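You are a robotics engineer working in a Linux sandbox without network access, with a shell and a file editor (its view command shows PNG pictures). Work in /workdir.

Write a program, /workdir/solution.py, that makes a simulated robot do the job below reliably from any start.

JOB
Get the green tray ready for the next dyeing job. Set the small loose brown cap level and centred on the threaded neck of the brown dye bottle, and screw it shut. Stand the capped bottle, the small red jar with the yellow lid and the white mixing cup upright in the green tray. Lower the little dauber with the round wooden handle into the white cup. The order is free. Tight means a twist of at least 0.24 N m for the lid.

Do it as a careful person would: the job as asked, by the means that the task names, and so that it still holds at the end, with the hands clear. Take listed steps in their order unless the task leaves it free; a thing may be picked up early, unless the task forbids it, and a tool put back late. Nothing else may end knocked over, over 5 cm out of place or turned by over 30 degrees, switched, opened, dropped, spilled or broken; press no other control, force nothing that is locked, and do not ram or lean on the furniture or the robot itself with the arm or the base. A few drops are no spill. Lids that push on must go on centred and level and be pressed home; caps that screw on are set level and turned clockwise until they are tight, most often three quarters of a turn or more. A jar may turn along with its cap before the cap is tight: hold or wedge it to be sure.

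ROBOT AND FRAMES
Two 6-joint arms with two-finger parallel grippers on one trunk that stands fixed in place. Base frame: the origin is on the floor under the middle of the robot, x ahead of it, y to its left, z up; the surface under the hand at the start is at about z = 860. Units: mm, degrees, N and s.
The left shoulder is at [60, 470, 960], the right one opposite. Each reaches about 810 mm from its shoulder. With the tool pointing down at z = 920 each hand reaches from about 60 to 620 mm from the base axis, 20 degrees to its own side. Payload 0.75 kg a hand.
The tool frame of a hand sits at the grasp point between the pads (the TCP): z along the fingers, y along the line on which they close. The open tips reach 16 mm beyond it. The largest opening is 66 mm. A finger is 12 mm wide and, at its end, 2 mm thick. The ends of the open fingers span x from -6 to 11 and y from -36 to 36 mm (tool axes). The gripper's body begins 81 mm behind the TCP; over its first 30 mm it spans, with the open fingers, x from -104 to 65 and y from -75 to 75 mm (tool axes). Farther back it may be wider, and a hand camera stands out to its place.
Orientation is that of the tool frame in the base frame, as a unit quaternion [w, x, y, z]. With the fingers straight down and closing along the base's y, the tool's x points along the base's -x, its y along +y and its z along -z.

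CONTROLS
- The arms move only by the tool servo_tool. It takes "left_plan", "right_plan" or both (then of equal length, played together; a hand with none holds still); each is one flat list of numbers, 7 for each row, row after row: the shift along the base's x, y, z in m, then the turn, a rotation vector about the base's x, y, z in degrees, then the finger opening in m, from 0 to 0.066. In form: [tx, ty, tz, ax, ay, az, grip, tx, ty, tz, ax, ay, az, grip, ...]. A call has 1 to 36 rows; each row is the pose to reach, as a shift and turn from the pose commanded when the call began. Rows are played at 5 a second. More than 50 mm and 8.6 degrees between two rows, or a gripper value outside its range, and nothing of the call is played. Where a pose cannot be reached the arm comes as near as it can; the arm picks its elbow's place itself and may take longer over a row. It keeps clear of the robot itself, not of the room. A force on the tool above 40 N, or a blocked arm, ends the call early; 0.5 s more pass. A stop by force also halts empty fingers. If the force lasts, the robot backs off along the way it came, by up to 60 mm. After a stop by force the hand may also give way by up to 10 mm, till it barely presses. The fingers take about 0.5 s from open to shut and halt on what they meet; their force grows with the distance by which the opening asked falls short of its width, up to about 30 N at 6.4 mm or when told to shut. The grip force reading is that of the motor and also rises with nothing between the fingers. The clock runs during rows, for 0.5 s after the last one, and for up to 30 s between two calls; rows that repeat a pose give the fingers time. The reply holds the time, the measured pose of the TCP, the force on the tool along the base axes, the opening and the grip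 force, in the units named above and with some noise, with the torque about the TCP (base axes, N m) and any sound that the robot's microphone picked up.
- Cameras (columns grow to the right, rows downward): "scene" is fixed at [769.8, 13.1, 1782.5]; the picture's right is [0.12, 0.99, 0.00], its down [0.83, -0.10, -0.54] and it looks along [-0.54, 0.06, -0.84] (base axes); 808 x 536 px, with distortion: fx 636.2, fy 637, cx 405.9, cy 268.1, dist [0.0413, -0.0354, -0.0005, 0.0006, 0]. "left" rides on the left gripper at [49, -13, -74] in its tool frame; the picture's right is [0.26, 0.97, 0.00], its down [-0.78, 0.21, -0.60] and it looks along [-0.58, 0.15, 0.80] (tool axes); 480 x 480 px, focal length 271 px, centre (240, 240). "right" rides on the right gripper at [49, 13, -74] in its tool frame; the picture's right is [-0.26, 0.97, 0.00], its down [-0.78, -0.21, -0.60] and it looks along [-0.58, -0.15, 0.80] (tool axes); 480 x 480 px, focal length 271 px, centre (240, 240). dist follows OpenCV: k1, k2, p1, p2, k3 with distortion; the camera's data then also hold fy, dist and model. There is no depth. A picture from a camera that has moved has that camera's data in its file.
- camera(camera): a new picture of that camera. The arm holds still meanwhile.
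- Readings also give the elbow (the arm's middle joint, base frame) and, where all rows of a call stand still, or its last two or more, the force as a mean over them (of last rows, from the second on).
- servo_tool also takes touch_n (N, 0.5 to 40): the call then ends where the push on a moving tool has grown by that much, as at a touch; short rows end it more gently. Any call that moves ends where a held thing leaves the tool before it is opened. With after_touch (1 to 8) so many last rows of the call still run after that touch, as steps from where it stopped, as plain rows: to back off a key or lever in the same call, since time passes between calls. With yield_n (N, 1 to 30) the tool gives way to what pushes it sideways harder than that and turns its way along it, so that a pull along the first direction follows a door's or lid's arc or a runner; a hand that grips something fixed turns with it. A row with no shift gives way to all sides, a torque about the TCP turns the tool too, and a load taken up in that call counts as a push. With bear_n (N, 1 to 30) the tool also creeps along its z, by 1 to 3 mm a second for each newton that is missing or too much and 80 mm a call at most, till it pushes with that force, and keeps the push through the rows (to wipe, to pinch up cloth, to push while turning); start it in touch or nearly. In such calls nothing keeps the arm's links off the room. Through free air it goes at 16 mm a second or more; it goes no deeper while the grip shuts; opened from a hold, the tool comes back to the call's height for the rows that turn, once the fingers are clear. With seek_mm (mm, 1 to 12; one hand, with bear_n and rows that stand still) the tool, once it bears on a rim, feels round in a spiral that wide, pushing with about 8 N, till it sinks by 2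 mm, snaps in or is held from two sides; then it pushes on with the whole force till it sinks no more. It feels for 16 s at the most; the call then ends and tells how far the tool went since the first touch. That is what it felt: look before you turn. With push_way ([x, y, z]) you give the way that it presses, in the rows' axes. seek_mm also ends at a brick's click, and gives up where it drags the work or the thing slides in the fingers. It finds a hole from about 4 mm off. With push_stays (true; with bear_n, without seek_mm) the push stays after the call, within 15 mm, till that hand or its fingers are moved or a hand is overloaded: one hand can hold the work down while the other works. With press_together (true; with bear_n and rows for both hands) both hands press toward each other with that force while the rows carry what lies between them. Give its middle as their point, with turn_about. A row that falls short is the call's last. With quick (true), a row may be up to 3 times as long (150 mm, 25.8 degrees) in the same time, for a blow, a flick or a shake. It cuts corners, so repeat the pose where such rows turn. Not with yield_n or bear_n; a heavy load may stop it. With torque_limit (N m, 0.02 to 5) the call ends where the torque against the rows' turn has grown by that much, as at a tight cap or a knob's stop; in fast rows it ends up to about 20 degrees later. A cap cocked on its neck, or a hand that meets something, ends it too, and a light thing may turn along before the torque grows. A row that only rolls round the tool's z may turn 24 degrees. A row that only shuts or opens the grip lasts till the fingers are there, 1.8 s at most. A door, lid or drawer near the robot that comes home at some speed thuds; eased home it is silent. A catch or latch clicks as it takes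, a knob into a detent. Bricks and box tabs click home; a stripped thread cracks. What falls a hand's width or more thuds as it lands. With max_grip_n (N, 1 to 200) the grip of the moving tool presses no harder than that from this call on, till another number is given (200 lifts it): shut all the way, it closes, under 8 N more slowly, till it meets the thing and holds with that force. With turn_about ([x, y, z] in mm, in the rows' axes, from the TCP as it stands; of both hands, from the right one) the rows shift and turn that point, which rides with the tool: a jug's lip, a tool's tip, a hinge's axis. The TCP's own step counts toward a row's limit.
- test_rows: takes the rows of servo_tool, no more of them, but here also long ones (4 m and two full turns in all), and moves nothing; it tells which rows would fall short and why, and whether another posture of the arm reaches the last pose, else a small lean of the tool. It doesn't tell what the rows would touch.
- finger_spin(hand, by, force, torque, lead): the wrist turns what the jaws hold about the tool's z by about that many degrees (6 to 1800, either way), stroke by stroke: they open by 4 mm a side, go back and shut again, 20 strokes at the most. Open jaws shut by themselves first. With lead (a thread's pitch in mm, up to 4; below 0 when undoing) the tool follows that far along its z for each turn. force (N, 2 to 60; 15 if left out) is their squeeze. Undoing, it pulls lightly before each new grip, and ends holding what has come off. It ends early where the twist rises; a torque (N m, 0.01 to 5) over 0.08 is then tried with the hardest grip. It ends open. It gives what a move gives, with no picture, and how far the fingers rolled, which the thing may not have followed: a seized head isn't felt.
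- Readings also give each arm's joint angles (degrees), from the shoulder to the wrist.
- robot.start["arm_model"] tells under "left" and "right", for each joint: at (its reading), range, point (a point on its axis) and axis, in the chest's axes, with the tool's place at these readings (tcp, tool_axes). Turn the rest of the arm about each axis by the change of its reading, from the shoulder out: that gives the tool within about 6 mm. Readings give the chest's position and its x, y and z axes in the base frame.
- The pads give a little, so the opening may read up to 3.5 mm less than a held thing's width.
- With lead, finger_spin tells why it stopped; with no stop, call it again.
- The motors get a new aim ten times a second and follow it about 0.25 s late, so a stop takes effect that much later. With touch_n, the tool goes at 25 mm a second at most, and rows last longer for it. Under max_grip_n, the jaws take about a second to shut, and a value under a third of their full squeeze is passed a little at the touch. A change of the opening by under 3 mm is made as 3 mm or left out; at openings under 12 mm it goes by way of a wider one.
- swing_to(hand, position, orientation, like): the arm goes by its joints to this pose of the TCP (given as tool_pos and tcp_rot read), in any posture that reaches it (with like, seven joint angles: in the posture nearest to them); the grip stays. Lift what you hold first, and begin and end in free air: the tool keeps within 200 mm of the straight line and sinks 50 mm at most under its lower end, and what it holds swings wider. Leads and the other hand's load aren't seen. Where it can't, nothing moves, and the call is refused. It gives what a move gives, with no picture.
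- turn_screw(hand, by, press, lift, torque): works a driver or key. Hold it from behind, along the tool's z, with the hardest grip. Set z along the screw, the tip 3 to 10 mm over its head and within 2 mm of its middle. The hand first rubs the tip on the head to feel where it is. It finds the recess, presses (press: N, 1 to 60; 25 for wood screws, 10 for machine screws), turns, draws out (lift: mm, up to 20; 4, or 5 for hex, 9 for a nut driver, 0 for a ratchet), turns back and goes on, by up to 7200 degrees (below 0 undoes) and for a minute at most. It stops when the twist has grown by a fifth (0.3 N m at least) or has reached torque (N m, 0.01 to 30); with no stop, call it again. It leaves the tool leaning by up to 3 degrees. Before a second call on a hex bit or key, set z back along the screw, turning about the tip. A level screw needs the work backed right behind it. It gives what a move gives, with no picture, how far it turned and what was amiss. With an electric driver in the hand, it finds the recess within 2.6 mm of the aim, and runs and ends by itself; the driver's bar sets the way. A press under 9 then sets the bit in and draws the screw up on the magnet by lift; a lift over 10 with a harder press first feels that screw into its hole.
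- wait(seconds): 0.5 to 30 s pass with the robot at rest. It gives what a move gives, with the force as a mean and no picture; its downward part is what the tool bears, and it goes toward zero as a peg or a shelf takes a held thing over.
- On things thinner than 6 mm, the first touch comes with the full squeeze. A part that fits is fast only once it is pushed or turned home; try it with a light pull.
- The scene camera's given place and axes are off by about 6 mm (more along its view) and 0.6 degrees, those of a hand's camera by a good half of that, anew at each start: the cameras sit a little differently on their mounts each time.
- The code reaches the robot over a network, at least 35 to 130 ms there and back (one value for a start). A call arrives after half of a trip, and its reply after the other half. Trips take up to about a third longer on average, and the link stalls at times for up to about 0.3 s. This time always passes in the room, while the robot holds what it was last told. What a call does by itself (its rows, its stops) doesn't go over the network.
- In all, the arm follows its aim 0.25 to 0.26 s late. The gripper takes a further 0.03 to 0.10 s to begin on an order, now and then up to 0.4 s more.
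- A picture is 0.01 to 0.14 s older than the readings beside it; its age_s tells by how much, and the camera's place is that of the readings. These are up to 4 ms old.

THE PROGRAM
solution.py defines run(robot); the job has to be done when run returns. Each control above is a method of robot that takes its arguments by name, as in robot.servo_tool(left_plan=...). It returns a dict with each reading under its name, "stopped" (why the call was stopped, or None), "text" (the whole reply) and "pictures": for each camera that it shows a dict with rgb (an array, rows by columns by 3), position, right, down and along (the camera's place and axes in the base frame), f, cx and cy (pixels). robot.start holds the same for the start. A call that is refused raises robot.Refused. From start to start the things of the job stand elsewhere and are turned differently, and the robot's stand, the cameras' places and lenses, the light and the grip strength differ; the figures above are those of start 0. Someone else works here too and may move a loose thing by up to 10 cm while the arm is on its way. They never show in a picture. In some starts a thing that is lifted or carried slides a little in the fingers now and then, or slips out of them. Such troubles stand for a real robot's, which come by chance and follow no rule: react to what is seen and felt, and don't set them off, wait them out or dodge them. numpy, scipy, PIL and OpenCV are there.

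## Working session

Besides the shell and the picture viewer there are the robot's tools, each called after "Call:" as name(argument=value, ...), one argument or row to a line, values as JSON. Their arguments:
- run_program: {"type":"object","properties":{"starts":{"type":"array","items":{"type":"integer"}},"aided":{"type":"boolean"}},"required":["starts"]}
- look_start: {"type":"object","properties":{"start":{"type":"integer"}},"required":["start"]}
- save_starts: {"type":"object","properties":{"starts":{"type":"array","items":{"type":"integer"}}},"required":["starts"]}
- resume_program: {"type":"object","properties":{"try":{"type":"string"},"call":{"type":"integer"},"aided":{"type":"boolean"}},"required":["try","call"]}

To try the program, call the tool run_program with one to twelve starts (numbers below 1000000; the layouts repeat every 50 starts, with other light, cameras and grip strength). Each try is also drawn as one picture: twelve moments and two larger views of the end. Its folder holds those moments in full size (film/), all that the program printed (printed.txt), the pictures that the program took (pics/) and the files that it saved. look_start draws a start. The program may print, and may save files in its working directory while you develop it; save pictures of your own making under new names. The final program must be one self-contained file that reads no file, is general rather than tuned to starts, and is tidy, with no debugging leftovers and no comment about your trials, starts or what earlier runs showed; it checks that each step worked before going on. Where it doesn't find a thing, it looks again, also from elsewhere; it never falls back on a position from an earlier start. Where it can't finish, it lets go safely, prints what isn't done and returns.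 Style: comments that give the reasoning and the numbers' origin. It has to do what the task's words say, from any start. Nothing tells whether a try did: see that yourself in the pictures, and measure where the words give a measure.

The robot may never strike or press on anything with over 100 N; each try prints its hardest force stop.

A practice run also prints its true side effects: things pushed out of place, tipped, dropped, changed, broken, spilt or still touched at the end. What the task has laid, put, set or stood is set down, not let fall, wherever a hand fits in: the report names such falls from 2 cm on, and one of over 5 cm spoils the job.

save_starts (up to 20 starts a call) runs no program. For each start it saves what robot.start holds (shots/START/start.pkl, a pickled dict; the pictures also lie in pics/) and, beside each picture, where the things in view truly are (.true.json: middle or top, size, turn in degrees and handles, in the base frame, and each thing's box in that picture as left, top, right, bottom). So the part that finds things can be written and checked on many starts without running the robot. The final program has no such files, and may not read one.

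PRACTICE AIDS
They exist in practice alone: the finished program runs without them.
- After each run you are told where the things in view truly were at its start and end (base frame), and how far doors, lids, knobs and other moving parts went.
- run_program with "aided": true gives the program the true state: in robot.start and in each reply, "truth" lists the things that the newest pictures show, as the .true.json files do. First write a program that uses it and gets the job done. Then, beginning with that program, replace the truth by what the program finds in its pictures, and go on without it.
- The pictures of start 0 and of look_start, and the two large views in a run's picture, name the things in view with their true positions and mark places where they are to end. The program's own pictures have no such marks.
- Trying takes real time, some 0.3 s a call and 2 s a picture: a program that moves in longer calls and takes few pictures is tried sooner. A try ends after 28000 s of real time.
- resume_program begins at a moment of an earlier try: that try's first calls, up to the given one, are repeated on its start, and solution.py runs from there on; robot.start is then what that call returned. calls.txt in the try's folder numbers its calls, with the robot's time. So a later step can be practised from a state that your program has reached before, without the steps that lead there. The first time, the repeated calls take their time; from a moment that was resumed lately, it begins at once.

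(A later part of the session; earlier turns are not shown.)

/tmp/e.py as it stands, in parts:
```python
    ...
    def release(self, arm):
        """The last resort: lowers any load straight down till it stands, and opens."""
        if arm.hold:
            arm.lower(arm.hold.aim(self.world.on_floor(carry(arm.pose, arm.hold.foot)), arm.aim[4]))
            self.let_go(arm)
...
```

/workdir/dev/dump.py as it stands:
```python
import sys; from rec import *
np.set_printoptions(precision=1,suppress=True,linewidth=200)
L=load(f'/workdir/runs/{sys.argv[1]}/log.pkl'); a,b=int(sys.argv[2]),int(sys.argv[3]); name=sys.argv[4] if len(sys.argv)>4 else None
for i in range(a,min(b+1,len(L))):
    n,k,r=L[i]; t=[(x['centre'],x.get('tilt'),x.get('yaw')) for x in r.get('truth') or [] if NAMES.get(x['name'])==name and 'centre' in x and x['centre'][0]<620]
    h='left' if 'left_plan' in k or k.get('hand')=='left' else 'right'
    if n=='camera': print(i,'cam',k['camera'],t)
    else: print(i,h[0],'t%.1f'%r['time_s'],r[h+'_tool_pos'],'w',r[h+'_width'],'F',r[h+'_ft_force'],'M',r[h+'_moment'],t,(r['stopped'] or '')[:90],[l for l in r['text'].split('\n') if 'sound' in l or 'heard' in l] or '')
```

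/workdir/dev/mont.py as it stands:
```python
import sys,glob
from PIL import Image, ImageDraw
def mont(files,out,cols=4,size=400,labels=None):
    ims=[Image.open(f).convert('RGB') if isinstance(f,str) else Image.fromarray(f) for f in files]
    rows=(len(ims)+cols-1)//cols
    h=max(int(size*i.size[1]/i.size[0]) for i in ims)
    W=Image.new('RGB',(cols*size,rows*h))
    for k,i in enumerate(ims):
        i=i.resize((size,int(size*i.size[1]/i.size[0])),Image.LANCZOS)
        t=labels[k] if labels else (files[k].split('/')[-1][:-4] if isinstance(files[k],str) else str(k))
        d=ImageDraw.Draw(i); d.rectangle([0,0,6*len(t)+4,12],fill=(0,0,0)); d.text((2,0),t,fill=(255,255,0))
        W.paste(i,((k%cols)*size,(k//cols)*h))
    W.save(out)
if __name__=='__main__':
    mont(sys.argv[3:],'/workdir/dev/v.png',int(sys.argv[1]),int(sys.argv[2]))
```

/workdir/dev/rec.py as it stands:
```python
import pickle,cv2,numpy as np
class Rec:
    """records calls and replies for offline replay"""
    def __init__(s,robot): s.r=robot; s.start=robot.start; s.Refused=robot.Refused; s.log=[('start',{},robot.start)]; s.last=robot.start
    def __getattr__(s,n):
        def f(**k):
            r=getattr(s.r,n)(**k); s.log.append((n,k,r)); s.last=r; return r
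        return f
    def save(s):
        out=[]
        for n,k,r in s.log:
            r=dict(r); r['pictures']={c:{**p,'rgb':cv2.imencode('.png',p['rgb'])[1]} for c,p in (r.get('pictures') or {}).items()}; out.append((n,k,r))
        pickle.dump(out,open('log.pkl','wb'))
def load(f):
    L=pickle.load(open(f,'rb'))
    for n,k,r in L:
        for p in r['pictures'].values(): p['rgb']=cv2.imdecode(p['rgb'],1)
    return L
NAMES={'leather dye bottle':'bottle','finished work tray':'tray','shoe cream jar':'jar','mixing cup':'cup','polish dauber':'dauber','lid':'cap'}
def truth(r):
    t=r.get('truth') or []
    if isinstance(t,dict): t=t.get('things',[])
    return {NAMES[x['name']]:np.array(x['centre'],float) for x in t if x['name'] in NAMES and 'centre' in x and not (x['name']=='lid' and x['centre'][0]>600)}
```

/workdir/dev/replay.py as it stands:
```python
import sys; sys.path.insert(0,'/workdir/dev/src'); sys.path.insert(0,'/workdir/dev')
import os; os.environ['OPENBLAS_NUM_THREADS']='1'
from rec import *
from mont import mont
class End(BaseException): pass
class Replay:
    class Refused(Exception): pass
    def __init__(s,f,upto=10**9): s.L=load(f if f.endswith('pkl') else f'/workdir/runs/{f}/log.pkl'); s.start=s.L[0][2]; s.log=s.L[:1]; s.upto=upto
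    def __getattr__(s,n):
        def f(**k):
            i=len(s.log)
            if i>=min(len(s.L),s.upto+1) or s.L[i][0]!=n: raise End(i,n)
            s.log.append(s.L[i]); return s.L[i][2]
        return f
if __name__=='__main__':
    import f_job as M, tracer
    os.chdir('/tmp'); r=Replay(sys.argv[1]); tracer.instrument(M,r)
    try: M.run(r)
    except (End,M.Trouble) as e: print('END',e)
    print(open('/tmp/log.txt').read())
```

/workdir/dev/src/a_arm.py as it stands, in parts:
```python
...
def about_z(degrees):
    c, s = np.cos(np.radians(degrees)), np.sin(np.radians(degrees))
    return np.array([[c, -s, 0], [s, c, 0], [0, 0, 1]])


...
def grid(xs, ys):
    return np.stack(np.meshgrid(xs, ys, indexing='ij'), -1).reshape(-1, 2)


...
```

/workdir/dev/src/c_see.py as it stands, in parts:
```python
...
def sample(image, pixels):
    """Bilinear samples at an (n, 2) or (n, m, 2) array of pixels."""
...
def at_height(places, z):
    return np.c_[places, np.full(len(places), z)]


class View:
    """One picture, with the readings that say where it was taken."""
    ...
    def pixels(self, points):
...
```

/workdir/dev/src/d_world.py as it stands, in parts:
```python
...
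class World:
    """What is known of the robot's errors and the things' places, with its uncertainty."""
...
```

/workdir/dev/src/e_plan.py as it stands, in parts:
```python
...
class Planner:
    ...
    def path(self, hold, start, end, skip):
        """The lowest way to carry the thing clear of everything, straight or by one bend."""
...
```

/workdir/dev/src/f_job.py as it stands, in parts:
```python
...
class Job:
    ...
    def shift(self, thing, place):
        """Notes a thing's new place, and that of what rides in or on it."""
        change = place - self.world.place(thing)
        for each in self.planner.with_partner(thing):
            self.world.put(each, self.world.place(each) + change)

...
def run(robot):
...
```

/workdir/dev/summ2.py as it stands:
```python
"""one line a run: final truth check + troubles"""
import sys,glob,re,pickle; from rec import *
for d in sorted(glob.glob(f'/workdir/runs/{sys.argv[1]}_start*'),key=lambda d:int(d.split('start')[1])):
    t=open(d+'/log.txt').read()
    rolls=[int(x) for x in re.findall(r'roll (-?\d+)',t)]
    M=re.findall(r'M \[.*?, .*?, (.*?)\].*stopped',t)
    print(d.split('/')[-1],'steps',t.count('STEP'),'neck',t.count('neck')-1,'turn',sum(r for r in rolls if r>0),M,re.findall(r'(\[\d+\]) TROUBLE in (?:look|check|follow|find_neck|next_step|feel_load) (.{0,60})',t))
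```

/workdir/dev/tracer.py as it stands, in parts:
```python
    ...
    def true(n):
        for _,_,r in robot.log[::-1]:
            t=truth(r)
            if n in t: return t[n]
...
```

Call:
run_program(
  starts=[6,8,10,11,12,13],
  aided=true,
)

```text
start 6: the program ran to its end; ended at 674 s after 340 calls; force stops 0; side effects: none; picture: runs/020_start6/film.png
truly, at the start (base frame, mm): leather dye bottle middle [413.0, -13.0, 924.0], turned -97.0 degrees; finished work tray top [405.0, -184.0, 863.0], turned 90.0 degrees; shoe cream jar middle [417.0, 145.0, 890.0], turned -25.0 degrees; mixing cup middle [275.0, -259.0, 898.0], turned 101.0 degrees; polish dauber middle [294.0, -182.0, 895.0], turned 9.0 degrees; finished work tray middle [405.0, -184.0, 872.0], turned 90.0 degrees; lid middle [260.0, -84.0, 868.0], turned 90.0 degrees; polish tin middle [520.0, -339.0, 872.0], turned -25.0 degrees; polish tin middle [520.0, -254.0, 872.0], turned -61.0 degrees; dusty shoe middle [551.0, 570.0, 902.0], turned -86.0 degrees; buckle drawer middle [385.0, 485.0, 740.0], slid to 0.0 (shut 0.0, open 336.0)
truly, at the end (base frame, mm): leather dye bottle middle [404.0, -105.0, 928.0], turned -108.0 degrees; finished work tray top [405.0, -184.0, 863.0], turned 90.0 degrees; shoe cream jar middle [405.0, -182.0, 894.0], turned -83.0 degrees; mixing cup middle [403.0, -258.0, 902.0], turned 101.0 degrees; polish dauber middle [403.0, -257.0, 903.0], turned -10.0 degrees; dusty shoe middle [551.0, 570.0, 902.0], turned -86.0 degrees; polish tin middle [520.0, -339.0, 872.0], turned -25.0 degrees; buckle drawer middle [385.0, 485.0, 740.0], slid to 0.0 (shut 0.0, open 336.0); brush drawer middle [385.0, -453.0, 740.0], slid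 to 0.0 (shut 0.0, open 336.0); polish tin middle [520.0, -254.0, 872.0], turned -61.0 degrees; finished work tray middle [405.0, -184.0, 872.0], turned 90.0 degrees; lid middle [404.0, -105.0, 988.0], turned 167.0 degrees
truly, parts that move: buckle drawer slides from 0 (shut) to 336 (open) mm: 0 at the start, 0 to 0 on the way, 0 at the end; brush drawer slides from 0 (shut) to 336 (open) mm: 0 at the start, 0 to 0 on the way, 0 at the end; polish drawer slides from 0 (shut) to 336 (open) mm: 0 at the start, 0 to 0 on the way, 0 at the end; sealer timer dial turns from 0 (shut) to 180 (open) degrees: 0 at the start, 0 to 0 on the way, 0 at the end; foil stamper switch turns from 0 (shut) to 70 (open) degrees: 0 at the start, 0 to 0 on the way, 0 at the end; foil stamper ram slides from 0 (shut) to 40 (open) mm: 0 at the start, 0 to 0 on the way, 0 at the end; dye drawer slides from 0 (shut) to 336 (open) mm: 0 at the start, 0 to 0 on the way, 0 at the end
the jar is not seen where it should be
the tray is no longer where it was
undone: []

start 8: the program ran to its end; ended at 535 s after 299 calls; force stops 0; side effects: none; picture: runs/020_start8/film.png
truly, at the start (base frame, mm): leather dye bottle middle [421.0, 54.0, 924.0], turned -75.0 degrees; finished work tray top [455.0, -261.0, 863.0], turned 90.0 degrees; shoe cream jar middle [549.0, 86.0, 890.0], turned -165.0 degrees; mixing cup middle [304.0, -330.0, 898.0], turned 150.0 degrees; polish dauber middle [303.0, -234.0, 895.0], turned -5.0 degrees; finished work tray middle [455.0, -261.0, 872.0], turned 90.0 degrees; lid middle [310.0, -161.0, 868.0], turned 90.0 degrees; polish tin middle [570.0, -331.0, 872.0], turned -61.0 degrees; dusty shoe middle [601.0, 570.0, 902.0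], turned -86.0 degrees; polish tin middle [570.0, -416.0, 872.0], turned -25.0 degrees; buckle drawer middle [435.0, 485.0, 740.0], slid to 0.0 (shut 0.0, open 336.0); open polish tin middle [580.0, -131.0, 867.0], turned -90.0 degrees; brush drawer middle [435.0, -453.0, 740.0], slid to 0.0 (shut 0.0, open 336.0); button pack middle [720.0, -381.0, 863.0], turned -91.0 degrees; button pack middle [720.0, -286.0, 863.0], turned -92.0 degrees; stiffened felt disc middle [735.0, 586.0, 861.0], turned -90.0 degrees
truly, at the end (base frame, mm): leather dye bottle middle [456.0, -182.0, 928.0], turned -108.0 degrees; finished work tray top [455.0, -261.0, 863.0], turned 90.0 degrees; shoe cream jar middle [457.0, -259.0, 894.0], turned 137.0 degrees; mixing cup middle [455.0, -334.0, 902.0], turned 144.0 degrees; polish dauber middle [456.0, -335.0, 903.0], turned -31.0 degrees; lid middle [456.0, -182.0, 988.0], turned 172.0 degrees; finished work tray middle [455.0, -261.0, 872.0], turned 90.0 degrees; polish tin middle [570.0, -416.0, 872.0], turned -25.0 degrees; dusty shoe middle [601.0, 570.0, 902.0], turned -86.0 degrees; polish tin middle [570.0, -331.0, 872.0], turned -61.0 degrees; buckle drawer middle [435.0, 485.0, 740.0], slid to 0.0 (shut 0.0, open 336.0); brush drawer middle [435.0, -453.0, 740.0], slid to 0.0 (shut 0.0, open 336.0)
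truly, parts that move: buckle drawer slides from 0 (shut) to 336 (open) mm: 0 at the start, 0 to 0 on the way, 0 at the end; brush drawer slides from 0 (shut) to 336 (open) mm: 0 at the start, 0 to 0 on the way, 0 at the end; polish drawer slides from 0 (shut) to 336 (open) mm: 0 at the start, 0 to 0 on the way, 0 at the end; sealer timer dial turns from 0 (shut) to 180 (open) degrees: 0 at the start, 0 to 0 on the way, 0 at the end; dye drawer slides from 0 (shut) to 336 (open) mm: 0 at the start, 0 to 0 on the way, 0 at the end; foil stamper switch turns from 0 (shut) to 70 (open) degrees: 0 at the start, 0 to 0 on the way, 0 at the end; ribbon drawer slides from 0 (shut) to 336 (open) mm: 0 at the start, 0 to 0 on the way, 0 at the end; heel tip drawer slides from 0 (shut) to 336 (open) mm: 0 at the start, 0 to 0 on the way, 0 at the end
undone: []

start 10: the program ran to its end; ended at 425 s after 232 calls; force stops 0; side effects: none; picture: runs/020_start10/film.png
truly, at the start (base frame, mm): leather dye bottle middle [283.0, 152.0, 924.0], turned -98.0 degrees; finished work tray top [455.0, -91.0, 863.0], turned 90.0 degrees; shoe cream jar middle [538.0, 269.0, 890.0], turned 64.0 degrees; mixing cup middle [385.0, -308.0, 898.0], turned 157.0 degrees; polish dauber middle [321.0, -62.0, 895.0], turned 146.0 degrees; lid middle [310.0, 9.0, 868.0], turned 90.0 degrees; finished work tray middle [455.0, -91.0, 872.0], turned 90.0 degrees; polish tin middle [570.0, -161.0, 872.0], turned -61.0 degrees; polish tin middle [570.0, -246.0, 872.0], turned -25.0 degrees; open polish tin middle [580.0, 39.0, 867.0], turned -90.0 degrees; brush drawer middle [435.0, -253.0, 740.0], slid to 0.0 (shut 0.0, open 336.0); polish drawer middle [435.0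, 216.0, 740.0], slid to 0.0 (shut 0.0, open 336.0)
truly, at the end (base frame, mm): leather dye bottle middle [455.0, -90.0, 928.0], turned -122.0 degrees; finished work tray top [455.0, -91.0, 863.0], turned 90.0 degrees; shoe cream jar middle [455.0, -10.0, 894.0], turned 32.0 degrees; mixing cup middle [457.0, -170.0, 902.0], turned 170.0 degrees; polish dauber middle [459.0, -170.0, 903.0], turned 125.0 degrees; lid middle [455.0, -90.0, 988.0], turned 172.0 degrees; polish tin middle [570.0, -246.0, 872.0], turned -25.0 degrees
truly, parts that move: brush drawer slides from 0 (shut) to 336 (open) mm: 0 at the start, 0 to 0 on the way, 0 at the end; polish drawer slides from 0 (shut) to 336 (open) mm: 0 at the start, 0 to 0 on the way, 0 at the end; sealer timer dial turns from 0 (shut) to 180 (open) degrees: 0 at the start, 0 to 0 on the way, 0 at the end; foil stamper switch turns from 0 (shut) to 70 (open) degrees: 0 at the start, 0 to 0 on the way, 0 at the end; sealer arm turns from 0 (shut) to 38 (open) degrees: -0 at the start, -0 to -0 on the way, -0 at the end; dye drawer slides from 0 (shut) to 336 (open) mm: 0 at the start, 0 to 0 on the way, 0 at the end; heel tip drawer slides from 0 (shut) to 336 (open) mm: 0 at the start, 0 to 0 on the way, 0 at the end
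undone: []

start 11: the program ran to its end; ended at 421 s after 175 calls; force stops 0; side effects: none; picture: runs/020_start11/film.png
truly, at the start (base frame, mm): leather dye bottle middle [334.0, -63.0, 924.0], turned 23.0 degrees; finished work tray top [405.0, -244.0, 863.0], turned 90.0 degrees; shoe cream jar middle [579.0, -13.0, 890.0], turned -45.0 degrees; mixing cup middle [410.0, -428.0, 898.0], turned -180.0 degrees; polish dauber middle [241.0, -207.0, 895.0], turned 145.0 degrees; dusty shoe middle [551.0, 570.0, 902.0], turned -86.0 degrees; polish tin middle [520.0, -399.0, 872.0], turned -25.0 degrees; finished work tray middle [405.0, -244.0, 872.0], turned 90.0 degrees; polish tin middle [520.0, -314.0, 872.0], turned -61.0 degrees; lid middle [260.0, -144.0, 868.0], turned 90.0 degrees; stiffened felt disc middle [685.0, 586.0, 861.0], turned -90.0 degrees; stiffened felt disc middle [685.0, 648.0, 861.0], turned -90.0 degrees; button pack middle [670.0, -364.0, 863.0], turned -91.0 degrees; card holder middle [730.0, 350.0, 862.0], turned -95.0 degrees; ribbon reel middle [680.0, -544.0, 875.0], turned -90.0 degrees
truly, at the end (base frame, mm): leather dye bottle middle [334.0, -63.0, 924.0], turned 23.0 degrees; finished work tray top [405.0, -244.0, 863.0], turned 90.0 degrees; shoe cream jar middle [404.0, -241.0, 894.0], turned -66.0 degrees; mixing cup middle [410.0, -428.0, 898.0], turned -180.0 degrees; polish dauber middle [241.0, -207.0, 895.0], turned 145.0 degrees; polish tin middle [520.0, -399.0, 872.0], turned -25.0 degrees; polish tin middle [520.0, -314.0, 872.0], turned -61.0 degrees; finished work tray middle [405.0, -244.0, 872.0], turned 90.0 degrees; button pack middle [670.0, -364.0, 863.0], turned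 -91.0 degrees; ribbon reel middle [680.0, -544.0, 875.0], turned -90.0 degrees; lid middle [720.0, -449.0, 906.0], turned -90.0 degrees; rivet tub middle [720.0, -449.0, 884.0], turned -90.0 degrees; button pack middle [670.0, -269.0, 863.0], turned -92.0 degrees; ribbon reel middle [680.0, -659.0, 875.0], turned -90.0 degrees; lid middle [260.0, -144.0, 868.0], turned 90.0 degrees; open polish tin middle [530.0, -114.0, 867.0], turned -90.0 degrees
truly, parts that move: brush drawer slides from 0 (shut) to 336 (open) mm: 0 at the start, 0 to 0 on the way, 0 at the end; polish drawer slides from 0 (shut) to 336 (open) mm: 0 at the start, 0 to 0 on the way, 0 at the end; sealer timer dial turns from 0 (shut) to 180 (open) degrees: 0 at the start, 0 to 0 on the way, 0 at the end; sealer arm turns from 0 (shut) to 38 (open) degrees: -0 at the start, -0 to -0 on the way, -0 at the end; foil stamper switch turns from 0 (shut) to 70 (open) degrees: 0 at the start, 0 to 0 on the way, 0 at the end
the cup is not seen where it should be
the cup is not seen where it should be
the cup is not seen where it should be
the cup is not seen where it should be
undone: ['cup', 'dauber', 'cap', 'bottle']

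start 12: the program ran to its end; ended at 468 s after 225 calls; force stops 0; side effects: none; picture: runs/020_start12/film.png
truly, at the start (base frame, mm): leather dye bottle middle [456.0, 174.0, 924.0], turned 95.0 degrees; finished work tray top [455.0, -119.0, 863.0], turned 90.0 degrees; shoe cream jar middle [553.0, 118.0, 890.0], turned -129.0 degrees; mixing cup middle [316.0, -301.0, 898.0], turned 128.0 degrees; polish dauber middle [338.0, -141.0, 895.0], turned -104.0 degrees; lid middle [310.0, -19.0, 868.0], turned 90.0 degrees; finished work tray middle [455.0, -119.0, 872.0], turned 90.0 degrees; polish tin middle [570.0, -189.0, 872.0], turned -61.0 degrees; polish tin middle [570.0, -274.0, 872.0], turned -25.0 degrees; open polish tin middle [580.0, 11.0, 867.0], turned -90.0 degrees; polish drawer middle [435.0, 16.0, 740.0], slid to 0.0 (shut 0.0, open 336.0)
truly, at the end (base frame, mm): leather dye bottle middle [452.0, -112.0, 928.0], turned 74.0 degrees; finished work tray top [455.0, -119.0, 863.0], turned 90.0 degrees; shoe cream jar middle [454.0, -38.0, 894.0], turned -149.0 degrees; mixing cup middle [453.0, -193.0, 902.0], turned 137.0 degrees; polish dauber middle [454.0, -193.0, 903.0], turned -120.0 degrees; brush drawer middle [435.0, -453.0, 740.0], slid to 0.0 (shut 0.0, open 336.0); lid middle [452.0, -112.0, 988.0], turned 173.0 degrees; polish tin middle [570.0, -274.0, 872.0], turned -25.0 degrees
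truly, parts that move: polish drawer slides from 0 (shut) to 336 (open) mm: 0 at the start, 0 to 0 on the way, 0 at the end; brush drawer slides from 0 (shut) to 336 (open) mm: 0 at the start, 0 to 0 on the way, 0 at the end; buckle drawer slides from 0 (shut) to 336 (open) mm: 0 at the start, 0 to 0 on the way, 0 at the end; dye drawer slides from 0 (shut) to 336 (open) mm: 0 at the start, 0 to 0 on the way, 0 at the end; sealer timer dial turns from 0 (shut) to 180 (open) degrees: 0 at the start, 0 to 0 on the way, 0 at the end; foil stamper switch turns from 0 (shut) to 70 (open) degrees: 0 at the start, 0 to 0 on the way, 0 at the end; foil stamper ram slides from 0 (shut) to 40 (open) mm: 0 at the start, 0 to 0 on the way, 0 at the end; sealer arm turns from 0 (shut) to 38 (open) degrees: -0 at the start, -0 to -0 on the way, -0 at the end
undone: []

start 13: the program ran to its end; ended at 403 s after 205 calls; force stops 0; side effects: none; picture: runs/020_start13/film.png
truly, at the start (base frame, mm): leather dye bottle middle [265.0, 151.0, 924.0], turned -108.0 degrees; finished work tray top [405.0, -70.0, 863.0], turned 90.0 degrees; shoe cream jar middle [357.0, 224.0, 890.0], turned 52.0 degrees; mixing cup middle [254.0, -187.0, 898.0], turned 87.0 degrees; polish dauber middle [300.0, -58.0, 895.0], turned -101.0 degrees; lid middle [260.0, 30.0, 868.0], turned 90.0 degrees; finished work tray middle [405.0, -70.0, 872.0], turned 90.0 degrees; polish tin middle [520.0, -140.0, 872.0], turned -61.0 degrees; polish tin middle [520.0, -225.0, 872.0], turned -25.0 degrees; open polish tin middle [530.0, 60.0, 867.0], turned -90.0 degrees; polish drawer middle [385.0, 66.0, 740.0], slid to 0.0 (shut 0.0, open 336.0); button pack middle [670.0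, -190.0, 863.0], turned -91.0 degrees; button pack middle [670.0, -95.0, 863.0], turned -92.0 degrees
truly, at the end (base frame, mm): leather dye bottle middle [406.0, -68.0, 928.0], turned -107.0 degrees; finished work tray top [405.0, -70.0, 863.0], turned 90.0 degrees; shoe cream jar middle [406.0, 10.0, 894.0], turned 39.0 degrees; mixing cup middle [403.0, -144.0, 902.0], turned 85.0 degrees; polish dauber middle [403.0, -142.0, 903.0], turned -116.0 degrees; dusty shoe middle [551.0, 620.0, 902.0], turned -86.0 degrees; polish tin middle [520.0, -225.0, 872.0], turned -25.0 degrees; lid middle [406.0, -68.0, 988.0], turned -148.0 degrees
truly, parts that move: polish drawer slides from 0 (shut) to 336 (open) mm: 0 at the start, 0 to 0 on the way, 0 at the end; brush drawer slides from 0 (shut) to 336 (open) mm: 0 at the start, 0 to 0 on the way, 0 at the end; sealer timer dial turns from 0 (shut) to 180 (open) degrees: 0 at the start, 0 to 0 on the way, 0 at the end; foil stamper switch turns from 0 (shut) to 70 (open) degrees: 0 at the start, 0 to 0 on the way, 0 at the end; sealer arm turns from 0 (shut) to 38 (open) degrees: -0 at the start, -0 to -0 on the way, -0 at the end; dye drawer slides from 0 (shut) to 336 (open) mm: 0 at the start, 0 to 0 on the way, 0 at the end
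undone: []
```

```bash
cd /workdir/dev; python3 - <<'E'
s=open('/tmp/e.py').read()
s=s.replace('''        """The last resort: lowers any load straight down till it stands, and opens."""''','''        \\"\\"\\"The last resort: lowers any load straight down till it stands, and opens.\\"\\"\\"''')
open('/tmp/e.py','w').write(s)
E
PYTHONPATH=. python3 /tmp/e.py; python3 lint.py; python3 summ2.py 020 | cut -c1-330; cat ../runs/020_start11/sights.txt | tr ')' '\n' | grep cup | tail -8;  python3 - <<'E'
import re
from rec import *
from mont import mont
t=open('/workdir/runs/020_start11/log.txt').read(); c=int(re.findall(r'\[(\d+)\] TROUBLE',t)[0])
L=load('/workdir/runs/020_start11/log.pkl'); ims=[]
for i in range(c-5,c+1):
    if L[i][0]=='camera': ims.append(list(L[i][2]['pictures'].values())[0]['rgb']); print(i)
print([l for l in t.split('\n') if 'STEP' in l][2])
mont(ims,'v.png',3,400)
E
```

```text
attr? set() name? set()
unused set() long [814, 1334]
020_start6 steps 11 neck 1 turn 266 ['-0.3'] [('[27]', 'the jar is not seen where it should be'), ('[56]', 'the tray is no longer where it was')]
020_start8 steps 9 neck 1 turn 265 ['-0.42'] []
020_start10 steps 7 neck 1 turn 270 ['-0.37'] []
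020_start11 steps 6 neck -1 turn 0 [] [('[85]', 'the cup is not seen where it should be'), ('[115]', 'the cup is not seen where it should be'), ('[145]', 'the cup is not seen where it should be'), ('[175]', 'the cup is not seen where it should be')]
020_start12 steps 7 neck 1 turn 267 ['-0.21'] []
020_start13 steps 6 neck 1 turn 263 ['-0.29'] []
, (170, 'left', 'cup', 0.54, 0.56
, (170, 'left', 'cup', 0.55, 1.0
, (170, 'right', 'cup', 0.62, 1.0
, (170, 'right', 'cup', 0.59, 0.97
, (172, 'right', 'cup', 0.55, 0.81
, (173, 'right', 'cup', 0.56, 0.81
, (173, 'scene', 'cup', 0.57, 1.0
, (175, 'right', 'cup', 0.16, 0.76
81
82
85
[79] STEP ('cup', 'right', 0, (0, 0), array([ 411.4, -317.2,  863. ]), 3, np.float64(972.9999134382856))
```

View /workdir/dev/v.png

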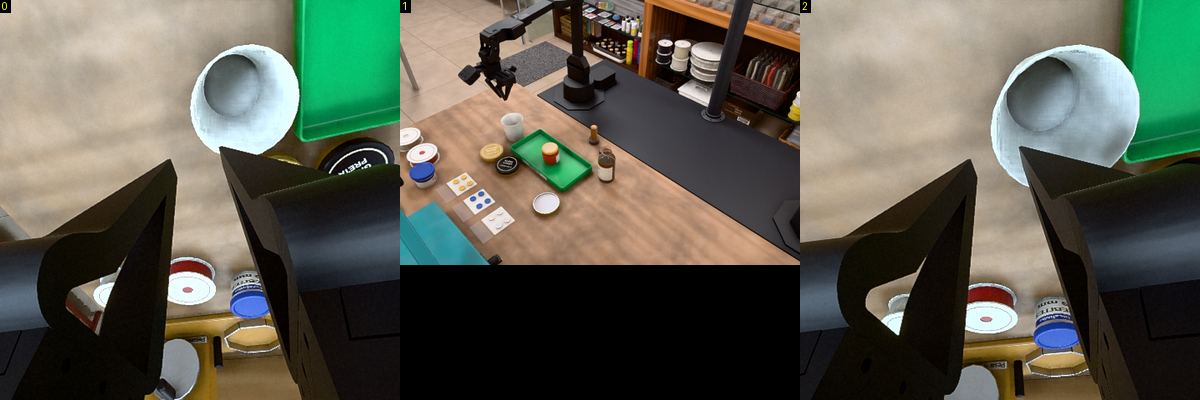

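```bash
cd /workdir/dev; cat > looks.py <<'E'
"""replays runs, saving every look/check view with the world's state"""
from replay import *
import f_job as M, copy, sys, glob
def grab(run):
    r=Replay(run); out=[]
    ol,oc=M.Job.look,M.Job.check; osight=M.World.sight; mode=[None]
    def look(J,arm,th,measure=True):
        mode[0]='look' if measure else 'gate'
        try: return ol(J,arm,th,measure)
        finally: mode[0]=None
    def check(J,v):
        mode[0]='check'
        try: return oc(J,v)
        finally: mode[0]=None
    def sight(W,v,th,values=None,half=7.0):
        s=osight(W,v,th,values,half)
        if mode[0] and s.share>0:
            T=None
            for _,_,x in r.log[::-1]:
                if th.name in truth(x): T=truth(x)[th.name]; break
            parts=[]
            oe,ocs=v.edge_score,v.colour_score
            def e(*a): parts.append(oe(*a)); return parts[-1]
            def c(*a): x=ocs(*a); parts.append(x[0]); return x
            v.edge_score,v.colour_score=e,c
            def both(vals):
                del parts[:]; z=osight(W,v,th,vals,half)
                if z.share==0: return None
                k=np.argmax(parts[0]); return (round(float(z.score),2),round(float(parts[0][k]),2),round(float(parts[1][k]),2),round(float(z.share),2))
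            base=W.state[th.slot].copy(); pos=both(base)
            neg=[both(base+np.r_[M.about_z(a)[:,0]*d,0,0,0]) for a,d in((0,20),(120,35),(240,60),(60,90))] if mode[0]!='check' or len(out)%3==0 else []
            del v.edge_score,v.colour_score
            out.append(dict(run=run,call=len(r.log)-1,mode=mode[0],cam=v.name,thing=th.name,off=float(np.linalg.norm((T-base[:3])[:2])),pos=pos,neg=[n for n in neg if n],low=v.camera[2,3]-860))
        return s
    M.Job.look,M.Job.check,M.World.sight=look,check,sight
    try: M.run(r)
    except (End,M.Trouble) as e: pass
    finally: M.Job.look,M.Job.check,M.World.sight=ol,oc,osight
    return out
if __name__=='__main__':
    from multiprocessing import Pool
    runs=[d.split('/')[-1] for p in sys.argv[1:] for d in sorted(glob.glob(f'/workdir/runs/{p}_start*'))]
    with Pool(2,maxtasksperchild=1) as P: R=sum(P.map(grab,runs,1),[])
    pickle.dump(R,open('/workdir/dev/looks.pkl','wb'))
E
time python3 looks.py 019 020 >/dev/null; cat > looks2.py <<'E'
import pickle,numpy as np,collections
R=pickle.load(open('/workdir/dev/looks.pkl','rb'))
G=collections.defaultdict(list)
for r in R: G[(r['mode'] if r['mode']!='check' else 'chk-'+('s' if r['cam']=='scene' else 'h'),r['thing'])].append(r)
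for k in sorted(G):
    p=np.array([r['pos'] for r in G[k] if r['off']<12]); n=np.array([x for r in G[k] if r['off']<12 for x in r['neg']] or [[0,0,0,0]])
    print('%-6s%-7s n%3d pos min/med score %.2f %.2f edge %.2f %.2f col %.2f %.2f | neg max/90%% score %.2f %.2f edge %.2f %.2f'%(*k,len(p),*np.percentile(p[:,:3],[0,50],axis=0).T.ravel(),*np.percentile(n[:,:2],[100,90],axis=0).T.ravel()))
print([(r['run'][-2:],r['call'],r['thing'],r['mode'],r['pos']) for r in R if r['off']<12 and r['mode']!='check' and r['pos'][0]<0.3])
E
python3 looks2.py
```

```text
chk-h bottle  n 28 pos min/med score 0.23 0.39 edge 0.18 0.31 col 0.14 0.55 | neg max/90% score 0.21 0.19 edge 0.15 0.12
chk-h cap     n 45 pos min/med score 0.27 0.57 edge 0.23 0.41 col 0.14 0.80 | neg max/90% score 0.24 0.20 edge 0.20 0.17
chk-h cup     n 43 pos min/med score 0.00 0.53 edge -0.01 0.35 col 0.00 0.75 | neg max/90% score 0.32 0.27 edge 0.26 0.15
chk-h dauber  n 16 pos min/med score 0.34 0.49 edge 0.24 0.36 col 0.45 0.68 | neg max/90% score 0.19 0.13 edge 0.23 0.15
chk-h jar     n 44 pos min/med score 0.00 0.49 edge 0.03 0.38 col -0.02 0.65 | neg max/90% score 0.47 0.28 edge 0.31 0.18
chk-s bottle  n 90 pos min/med score 0.25 0.46 edge 0.22 0.38 col 0.23 0.60 | neg max/90% score 0.27 0.17 edge 0.25 0.13
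chk-s cap     n 83 pos min/med score 0.46 0.60 edge 0.28 0.45 col 0.24 0.79 | neg max/90% score 0.26 0.14 edge 0.25 0.16
chk-s cup     n 96 pos min/med score 0.44 0.53 edge 0.32 0.41 col 0.49 0.70 | neg max/90% score 0.34 0.23 edge 0.23 0.14
chk-s dauber  n 91 pos min/med score 0.25 0.47 edge 0.22 0.35 col 0.22 0.66 | neg max/90% score 0.29 0.15 edge 0.23 0.12
chk-s jar     n 95 pos min/med score 0.44 0.53 edge 0.34 0.39 col 0.48 0.71 | neg max/90% score 0.41 0.27 edge 0.26 0.19
gate  bottle  n 22 pos min/med score 0.25 0.34 edge 0.21 0.30 col 0.18 0.45 | neg max/90% score 0.21 0.18 edge 0.15 0.10
gate  cap     n 19 pos min/med score 0.51 0.59 edge 0.36 0.43 col 0.69 0.79 | neg max/90% score 0.18 0.06 edge 0.23 0.10
gate  cup     n 13 pos min/med score 0.06 0.52 edge 0.27 0.31 col 0.00 0.87 | neg max/90% score 0.23 0.18 edge 0.13 0.07
gate  dauber  n  9 pos min/med score 0.46 0.49 edge 0.33 0.37 col 0.61 0.67 | neg max/90% score 0.13 0.07 edge 0.12 0.09
gate  jar     n 15 pos min/med score 0.31 0.35 edge 0.31 0.37 col 0.51 0.62 | neg max/90% score 0.22 0.16 edge 0.17 0.09
look  bottle  n 49 pos min/med score 0.23 0.35 edge 0.18 0.31 col 0.15 0.49 | neg max/90% score 0.26 0.20 edge 0.24 0.13
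look  cap     n 34 pos min/med score 0.48 0.57 edge 0.31 0.40 col 0.72 0.85 | neg max/90% score 0.19 0.10 edge 0.21 0.11
look  cup     n 22 pos min/med score 0.52 0.56 edge 0.32 0.34 col 0.82 0.90 | neg max/90% score 0.28 0.23 edge 0.12 0.10
look  dauber  n 18 pos min/med score 0.46 0.50 edge 0.27 0.34 col 0.62 0.74 | neg max/90% score 0.18 0.13 edge 0.20 0.13
look  jar     n 31 pos min/med score 0.33 0.49 edge 0.33 0.37 col 0.48 0.66 | neg max/90% score 0.26 0.21 edge 0.27 0.13
[('t3', 216, 'bottle', 'gate', (0.26, 0.23, 0.39, 0.62)), ('10', 149, 'bottle', 'look', (0.23, 0.18, 0.56, 0.6)), ('10', 152, 'bottle', 'gate', (0.25, 0.21, 0.36, 0.67)), ('10', 174, 'bottle', 'look', (0.24, 0.19, 0.56, 0.6)), ('11', 85, 'cup', 'gate', (0.13, 0.3, 0.05, 0.76)), ('11', 115, 'cup', 'gate', (0.14, 0.27, 0.05, 0.76)), ('11', 145, 'cup', 'gate', (0.06, 0.32, -0.0, 0.75)), ('11', 175, 'cup', 'gate', (0.16, 0.29, 0.09, 0.76)), ('12', 196, 'bottle', 'look', (0.26, 0.3, 0.22, 0.9)), ('t6', 339, 'bottle', 'look', (0.27, 0.25, 0.3, 1.0)), ('t8', 237, 'bottle', 'look', (0.25, 0.2, 0.55, 0.62)), ('t8', 264, 'bottle', 'look', (0.28, 0.26, 0.53, 0.67))]
real	7m44.226s
user	9m54.933s
sys	0m7.750s
```

```bash
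cd /workdir/dev; cat > t20.py <<'E'
from replay import *
import f_job as M, sys
np.set_printoptions(precision=2,suppress=True)
run,a,b=sys.argv[1],int(sys.argv[2]),int(sys.argv[3])
r=Replay(run,b); ot=M.View.take_colours; os_=M.World.sight_tray
def tc(v,o):
    w=ot(v,o)
    if len(r.log)>a: print(len(r.log)-1,v.name,'wood',w)
    return w
def st(W,v,half,values=None):
    s=os_(W,v,half,values)
    if len(r.log)>a: print('  tray',v.name,s.shift[:2],round(s.score,2),round(s.share,2))
    return s
M.View.take_colours=tc; M.World.sight_tray=st
try: M.run(r)
except End: pass
E
python3 t20.py 020_start11 80 85 & python3 t20.py 020_start6 54 56 > /tmp/o6; wait; cat /tmp/o6; python3 dump.py 020_start6 54 56 jar | cut -c1-120; grep -E '\[5[0-6]\]' ../runs/020_start6/log.txt | cut -c1-150
```

```text
81 right wood [148.79 137.44 115.65]
82 scene wood [176.38 139.28 111.94]
  tray right [ 0. -3.] 0.13 0.13
  tray scene [0. 0.] 0.98 0.98
85 right wood [176.38 139.28 111.94]
Looking again: the cup is not seen where it should be.
Looking again: the jar is not seen where it should be.
55 left wood [140.64 112.18  88.59]
56 scene wood [159.01 134.88 112.28]
  tray left [0. 0.] 0.0 0.08
  tray scene [ 0. 36.] 0.35 0.7
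Looking again: the tray is no longer where it was.
54 l t177.3 [479.7, 158.8, 978.3] w 66.0 F [-1.0, 1.4, -0.2] M [0.05, -0.08, 0.0] [([497.0, 139.0, 890.0], 0, -28.0)]  
55 cam left [([497.0, 139.0, 890.0], 0, -28.0)]
56 cam scene [([497.0, 139.0, 890.0], 0, -28.0)]
[53] find cup True [ 273.3 -258.   860. ] [ 275. -259.  898.] [0.56, 0.29]
[53] find jar True [498.8 137.8 860. ] [497. 139. 890.] [0.51, 0.28]
[53] find bottle True [410.7 -13.4 863. ] [413. -13. 924.] [0.42, 0.26]
[53] find dauber True [ 292.9 -181.4  860. ] [ 294. -182.  895.] [0.51, 0.13]
[53] find cap True [259.4 -83.5 860. ] [260. -84. 868.] [0.61, 0.2]
[53] STEP ('jar', 'left', 18, (0, 0), array([270.,   0., 860.]), 2, np.float64(905.0003295479212))
[55]   look ('jar', array([498.6, 137.5, 860. ]), array([497., 139., 890.]))
[56] TROUBLE in check the tray is no longer where it was
```

```bash
cd /workdir/dev; grep -h 'find tray' ../runs/0{19,20}_start*/log.txt | cut -c1-110; cat > t21.py <<'E'
from replay import *
import f_job as M, sys
np.set_printoptions(precision=1,suppress=True)
run,a,b=sys.argv[1],int(sys.argv[2]),int(sys.argv[3])
r=Replay(run,b); os_=M.World.sight_tray; of=M.World.fit; V=[]
def st(W,v,half,values=None):
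    s=os_(W,v,half,values)
    if len(r.log)>a: print('  tray',v.name,half,values if values is None else values[[0,1,5]],s.shift[:2],round(s.score,2),round(s.share,2)); V.append(v)
    return s
def fit(W,*x,**k):
    of(W,*x,**k)
    if len(r.log)>a: print('fit',W.state[W.tray.slot])
M.World.sight_tray=st; M.World.fit=fit
try: M.run(r)
except End: pass
mont([V[0].rgb.astype(np.uint8)],'v.png',1,500)
E
python3 t21.py 020_start6 29 53
```

```text
[3] find tray True [462. -64. 860.] [455. -64. 872.] [1.0, 0.99]
[3] find tray True [ 415. -184.  860.] [ 405. -179.  872.] [0.87, 0.86]
[30] find tray True [ 412. -179.  860.] [ 405. -179.  872.] [0.87, 0.86]
[3] find tray True [496. -33. 860.] [505. -37. 872.] [1.0, 0.99]
[3] find tray True [ 415. -229.  860.] [ 405. -226.  872.] [1.0, 0.98]
[3] find tray True [460. -89. 860.] [455. -91. 872.] [1.0, 0.98]
[3] find tray True [ 420. -243.  860.] [ 405. -244.  872.] [1.0, 0.99]
[88] find tray True [ 409. -243.  860.] [ 405. -244.  872.] [1.0, 0.99]
[118] find tray True [ 409. -243.  860.] [ 405. -244.  872.] [1.0, 0.99]
[148] find tray True [ 409. -243.  860.] [ 405. -244.  872.] [1.0, 0.99]
[3] find tray True [ 451. -134.  860.] [ 455. -119.  872.] [1.0, 0.98]
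[3] find tray True [418. -81. 860.] [405. -70. 872.] [1.0, 0.52]
[3] find tray True [ 392. -188.  860.] [ 405. -184.  872.] [0.31, 0.29]
[30] find tray True [407. -84. 860.] [ 405. -184.  872.] [0.38, 0.33]
[59] find tray True [ 403. -180.  860.] [ 405. -184.  872.] [0.46, 0.43]
[3] find tray True [ 454. -260.  860.] [ 455. -261.  872.] [1.0, 0.98]
Looking again: the jar is not seen where it should be.
  tray scene 36 [ 398. -120.    0.] [ 9. 36.] 0.38 0.93
  tray scene 36 [ 398. -162.  -10.] [ -6. -21.] 0.37 0.64
  tray scene 36 [412. -92. -10.] [-3.  6.] 0.31 0.92
  tray scene 36 [ 426. -120.   40.] [  0. -36.] 0.16 0.68
  tray scene 36 [ 426. -148.   20.] [  3. -18.] 0.27 0.64
  tray scene 60 None [0. 0.] 0.4 0.93
  tray left 60 None [  0. -60.] 0.29 0.77
  tray left 60 None [ -5. -60.] 0.51 1.0
  tray left 60 None [  0. -60.] 0.46 0.88
  tray left 60 None [  0. -60.] 0.42 0.95
  tray left 60 None [ -5. -60.] 0.49 0.92
  tray right 60 None [  0. -60.] 0.42 0.7
  tray right 60 None [ -5. -60.] 0.52 0.96
  tray right 60 None [ -5. -60.] 0.53 0.85
  tray right 60 None [ -5. -50.] 0.48 0.87
  tray right 60 None [ -5. -10.] 0.36 0.72
fit [ 403.4 -123.8  860.    -0.     0.    -0.3]
fit [ 403.3 -131.1  860.    -0.     0.    -0.3]
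fit [ 403.6 -124.3  860.    -0.    -0.    -0.2]
```

View /workdir/dev/v.png

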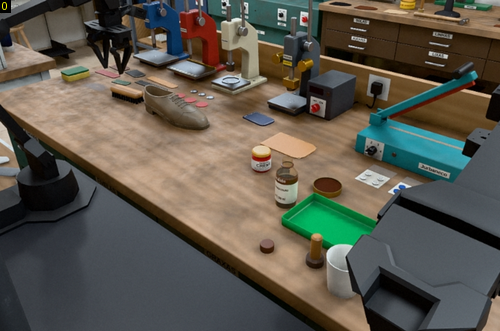

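```bash
cd /workdir/dev; python3 - <<'E'
import sys; sys.path.insert(0,'src')
from c_see import *
import pickle,json,glob
for s in range(20):
    st=pickle.load(open(f'/workdir/shots/{s}/start.pkl','rb')); v=View(st['pictures']['scene'],None)
    T=[t for f in glob.glob(f'/workdir/shots/{s}/pics/*scene*.true.json') for t in json.load(open(f))['things'] if t['name']=='finished work tray' and 'centre' in t][0]
    c=sample(v.rgb,v.pixels(at_height(T['centre'][:2]+grid(np.arange(-40,41,10),np.arange(-100,101,10)),863)))
    ex=(c[:,1]-c[:,0])/(c[:,1]+10); eb=(c[:,1]-c[:,2])/(c[:,1]+10)
    print(s,np.median(c,0).round(),np.percentile(ex,[2,50]).round(2),np.percentile(eb,[2,50]).round(2),end=' | ' if s%2==0 else '\n')
E
```

```text
0 [ 38. 220. 123.] [0.68 0.79] [0.38 0.42] | 1 [ 63. 171. 100.] [0.44 0.61] [0.33 0.4 ]
2 [ 45. 201. 119.] [0.61 0.74] [0.34 0.4 ] | 3 [ 15. 176.  93.] [0.74 0.86] [0.42 0.44]
4 [ 34. 180. 103.] [-0.01  0.77] [0.01 0.41] | 5 [ 54. 206. 118.] [0.41 0.7 ] [0.26 0.4 ]
6 [  2. 174.  94.] [0.03 0.93] [0.   0.43] | 7 [  6. 186. 106.] [0.68 0.92] [0.34 0.41]
8 [ 79. 204. 132.] [0.47 0.58] [0.28 0.34] | 9 [ 68. 217. 132.] [0.59 0.66] [0.33 0.37]
10 [ 16. 250. 138.] [0.67 0.9 ] [0.37 0.43] | 11 [ 51. 179. 104.] [0.47 0.65] [0.29 0.38]
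12 [120. 219. 157.] [0.39 0.43] [0.24 0.27] | 13 [  5. 168.  90.] [0.79 0.92] [0.41 0.44]
14 [  6. 163.  83.] [0.84 0.91] [0.44 0.46] | 15 [ 34. 182. 100.] [0.51 0.77] [0.34 0.44]
16 [ 83. 220. 140.] [0.45 0.59] [0.26 0.35] | 17 [ 55. 214. 129.] [0.41 0.72] [0.23 0.38]
18 [ 53. 208. 119.] [0.5  0.71] [0.3 0.4] | 19 [ 68. 238. 150.] [0.42 0.68] [0.21 0.36]
```

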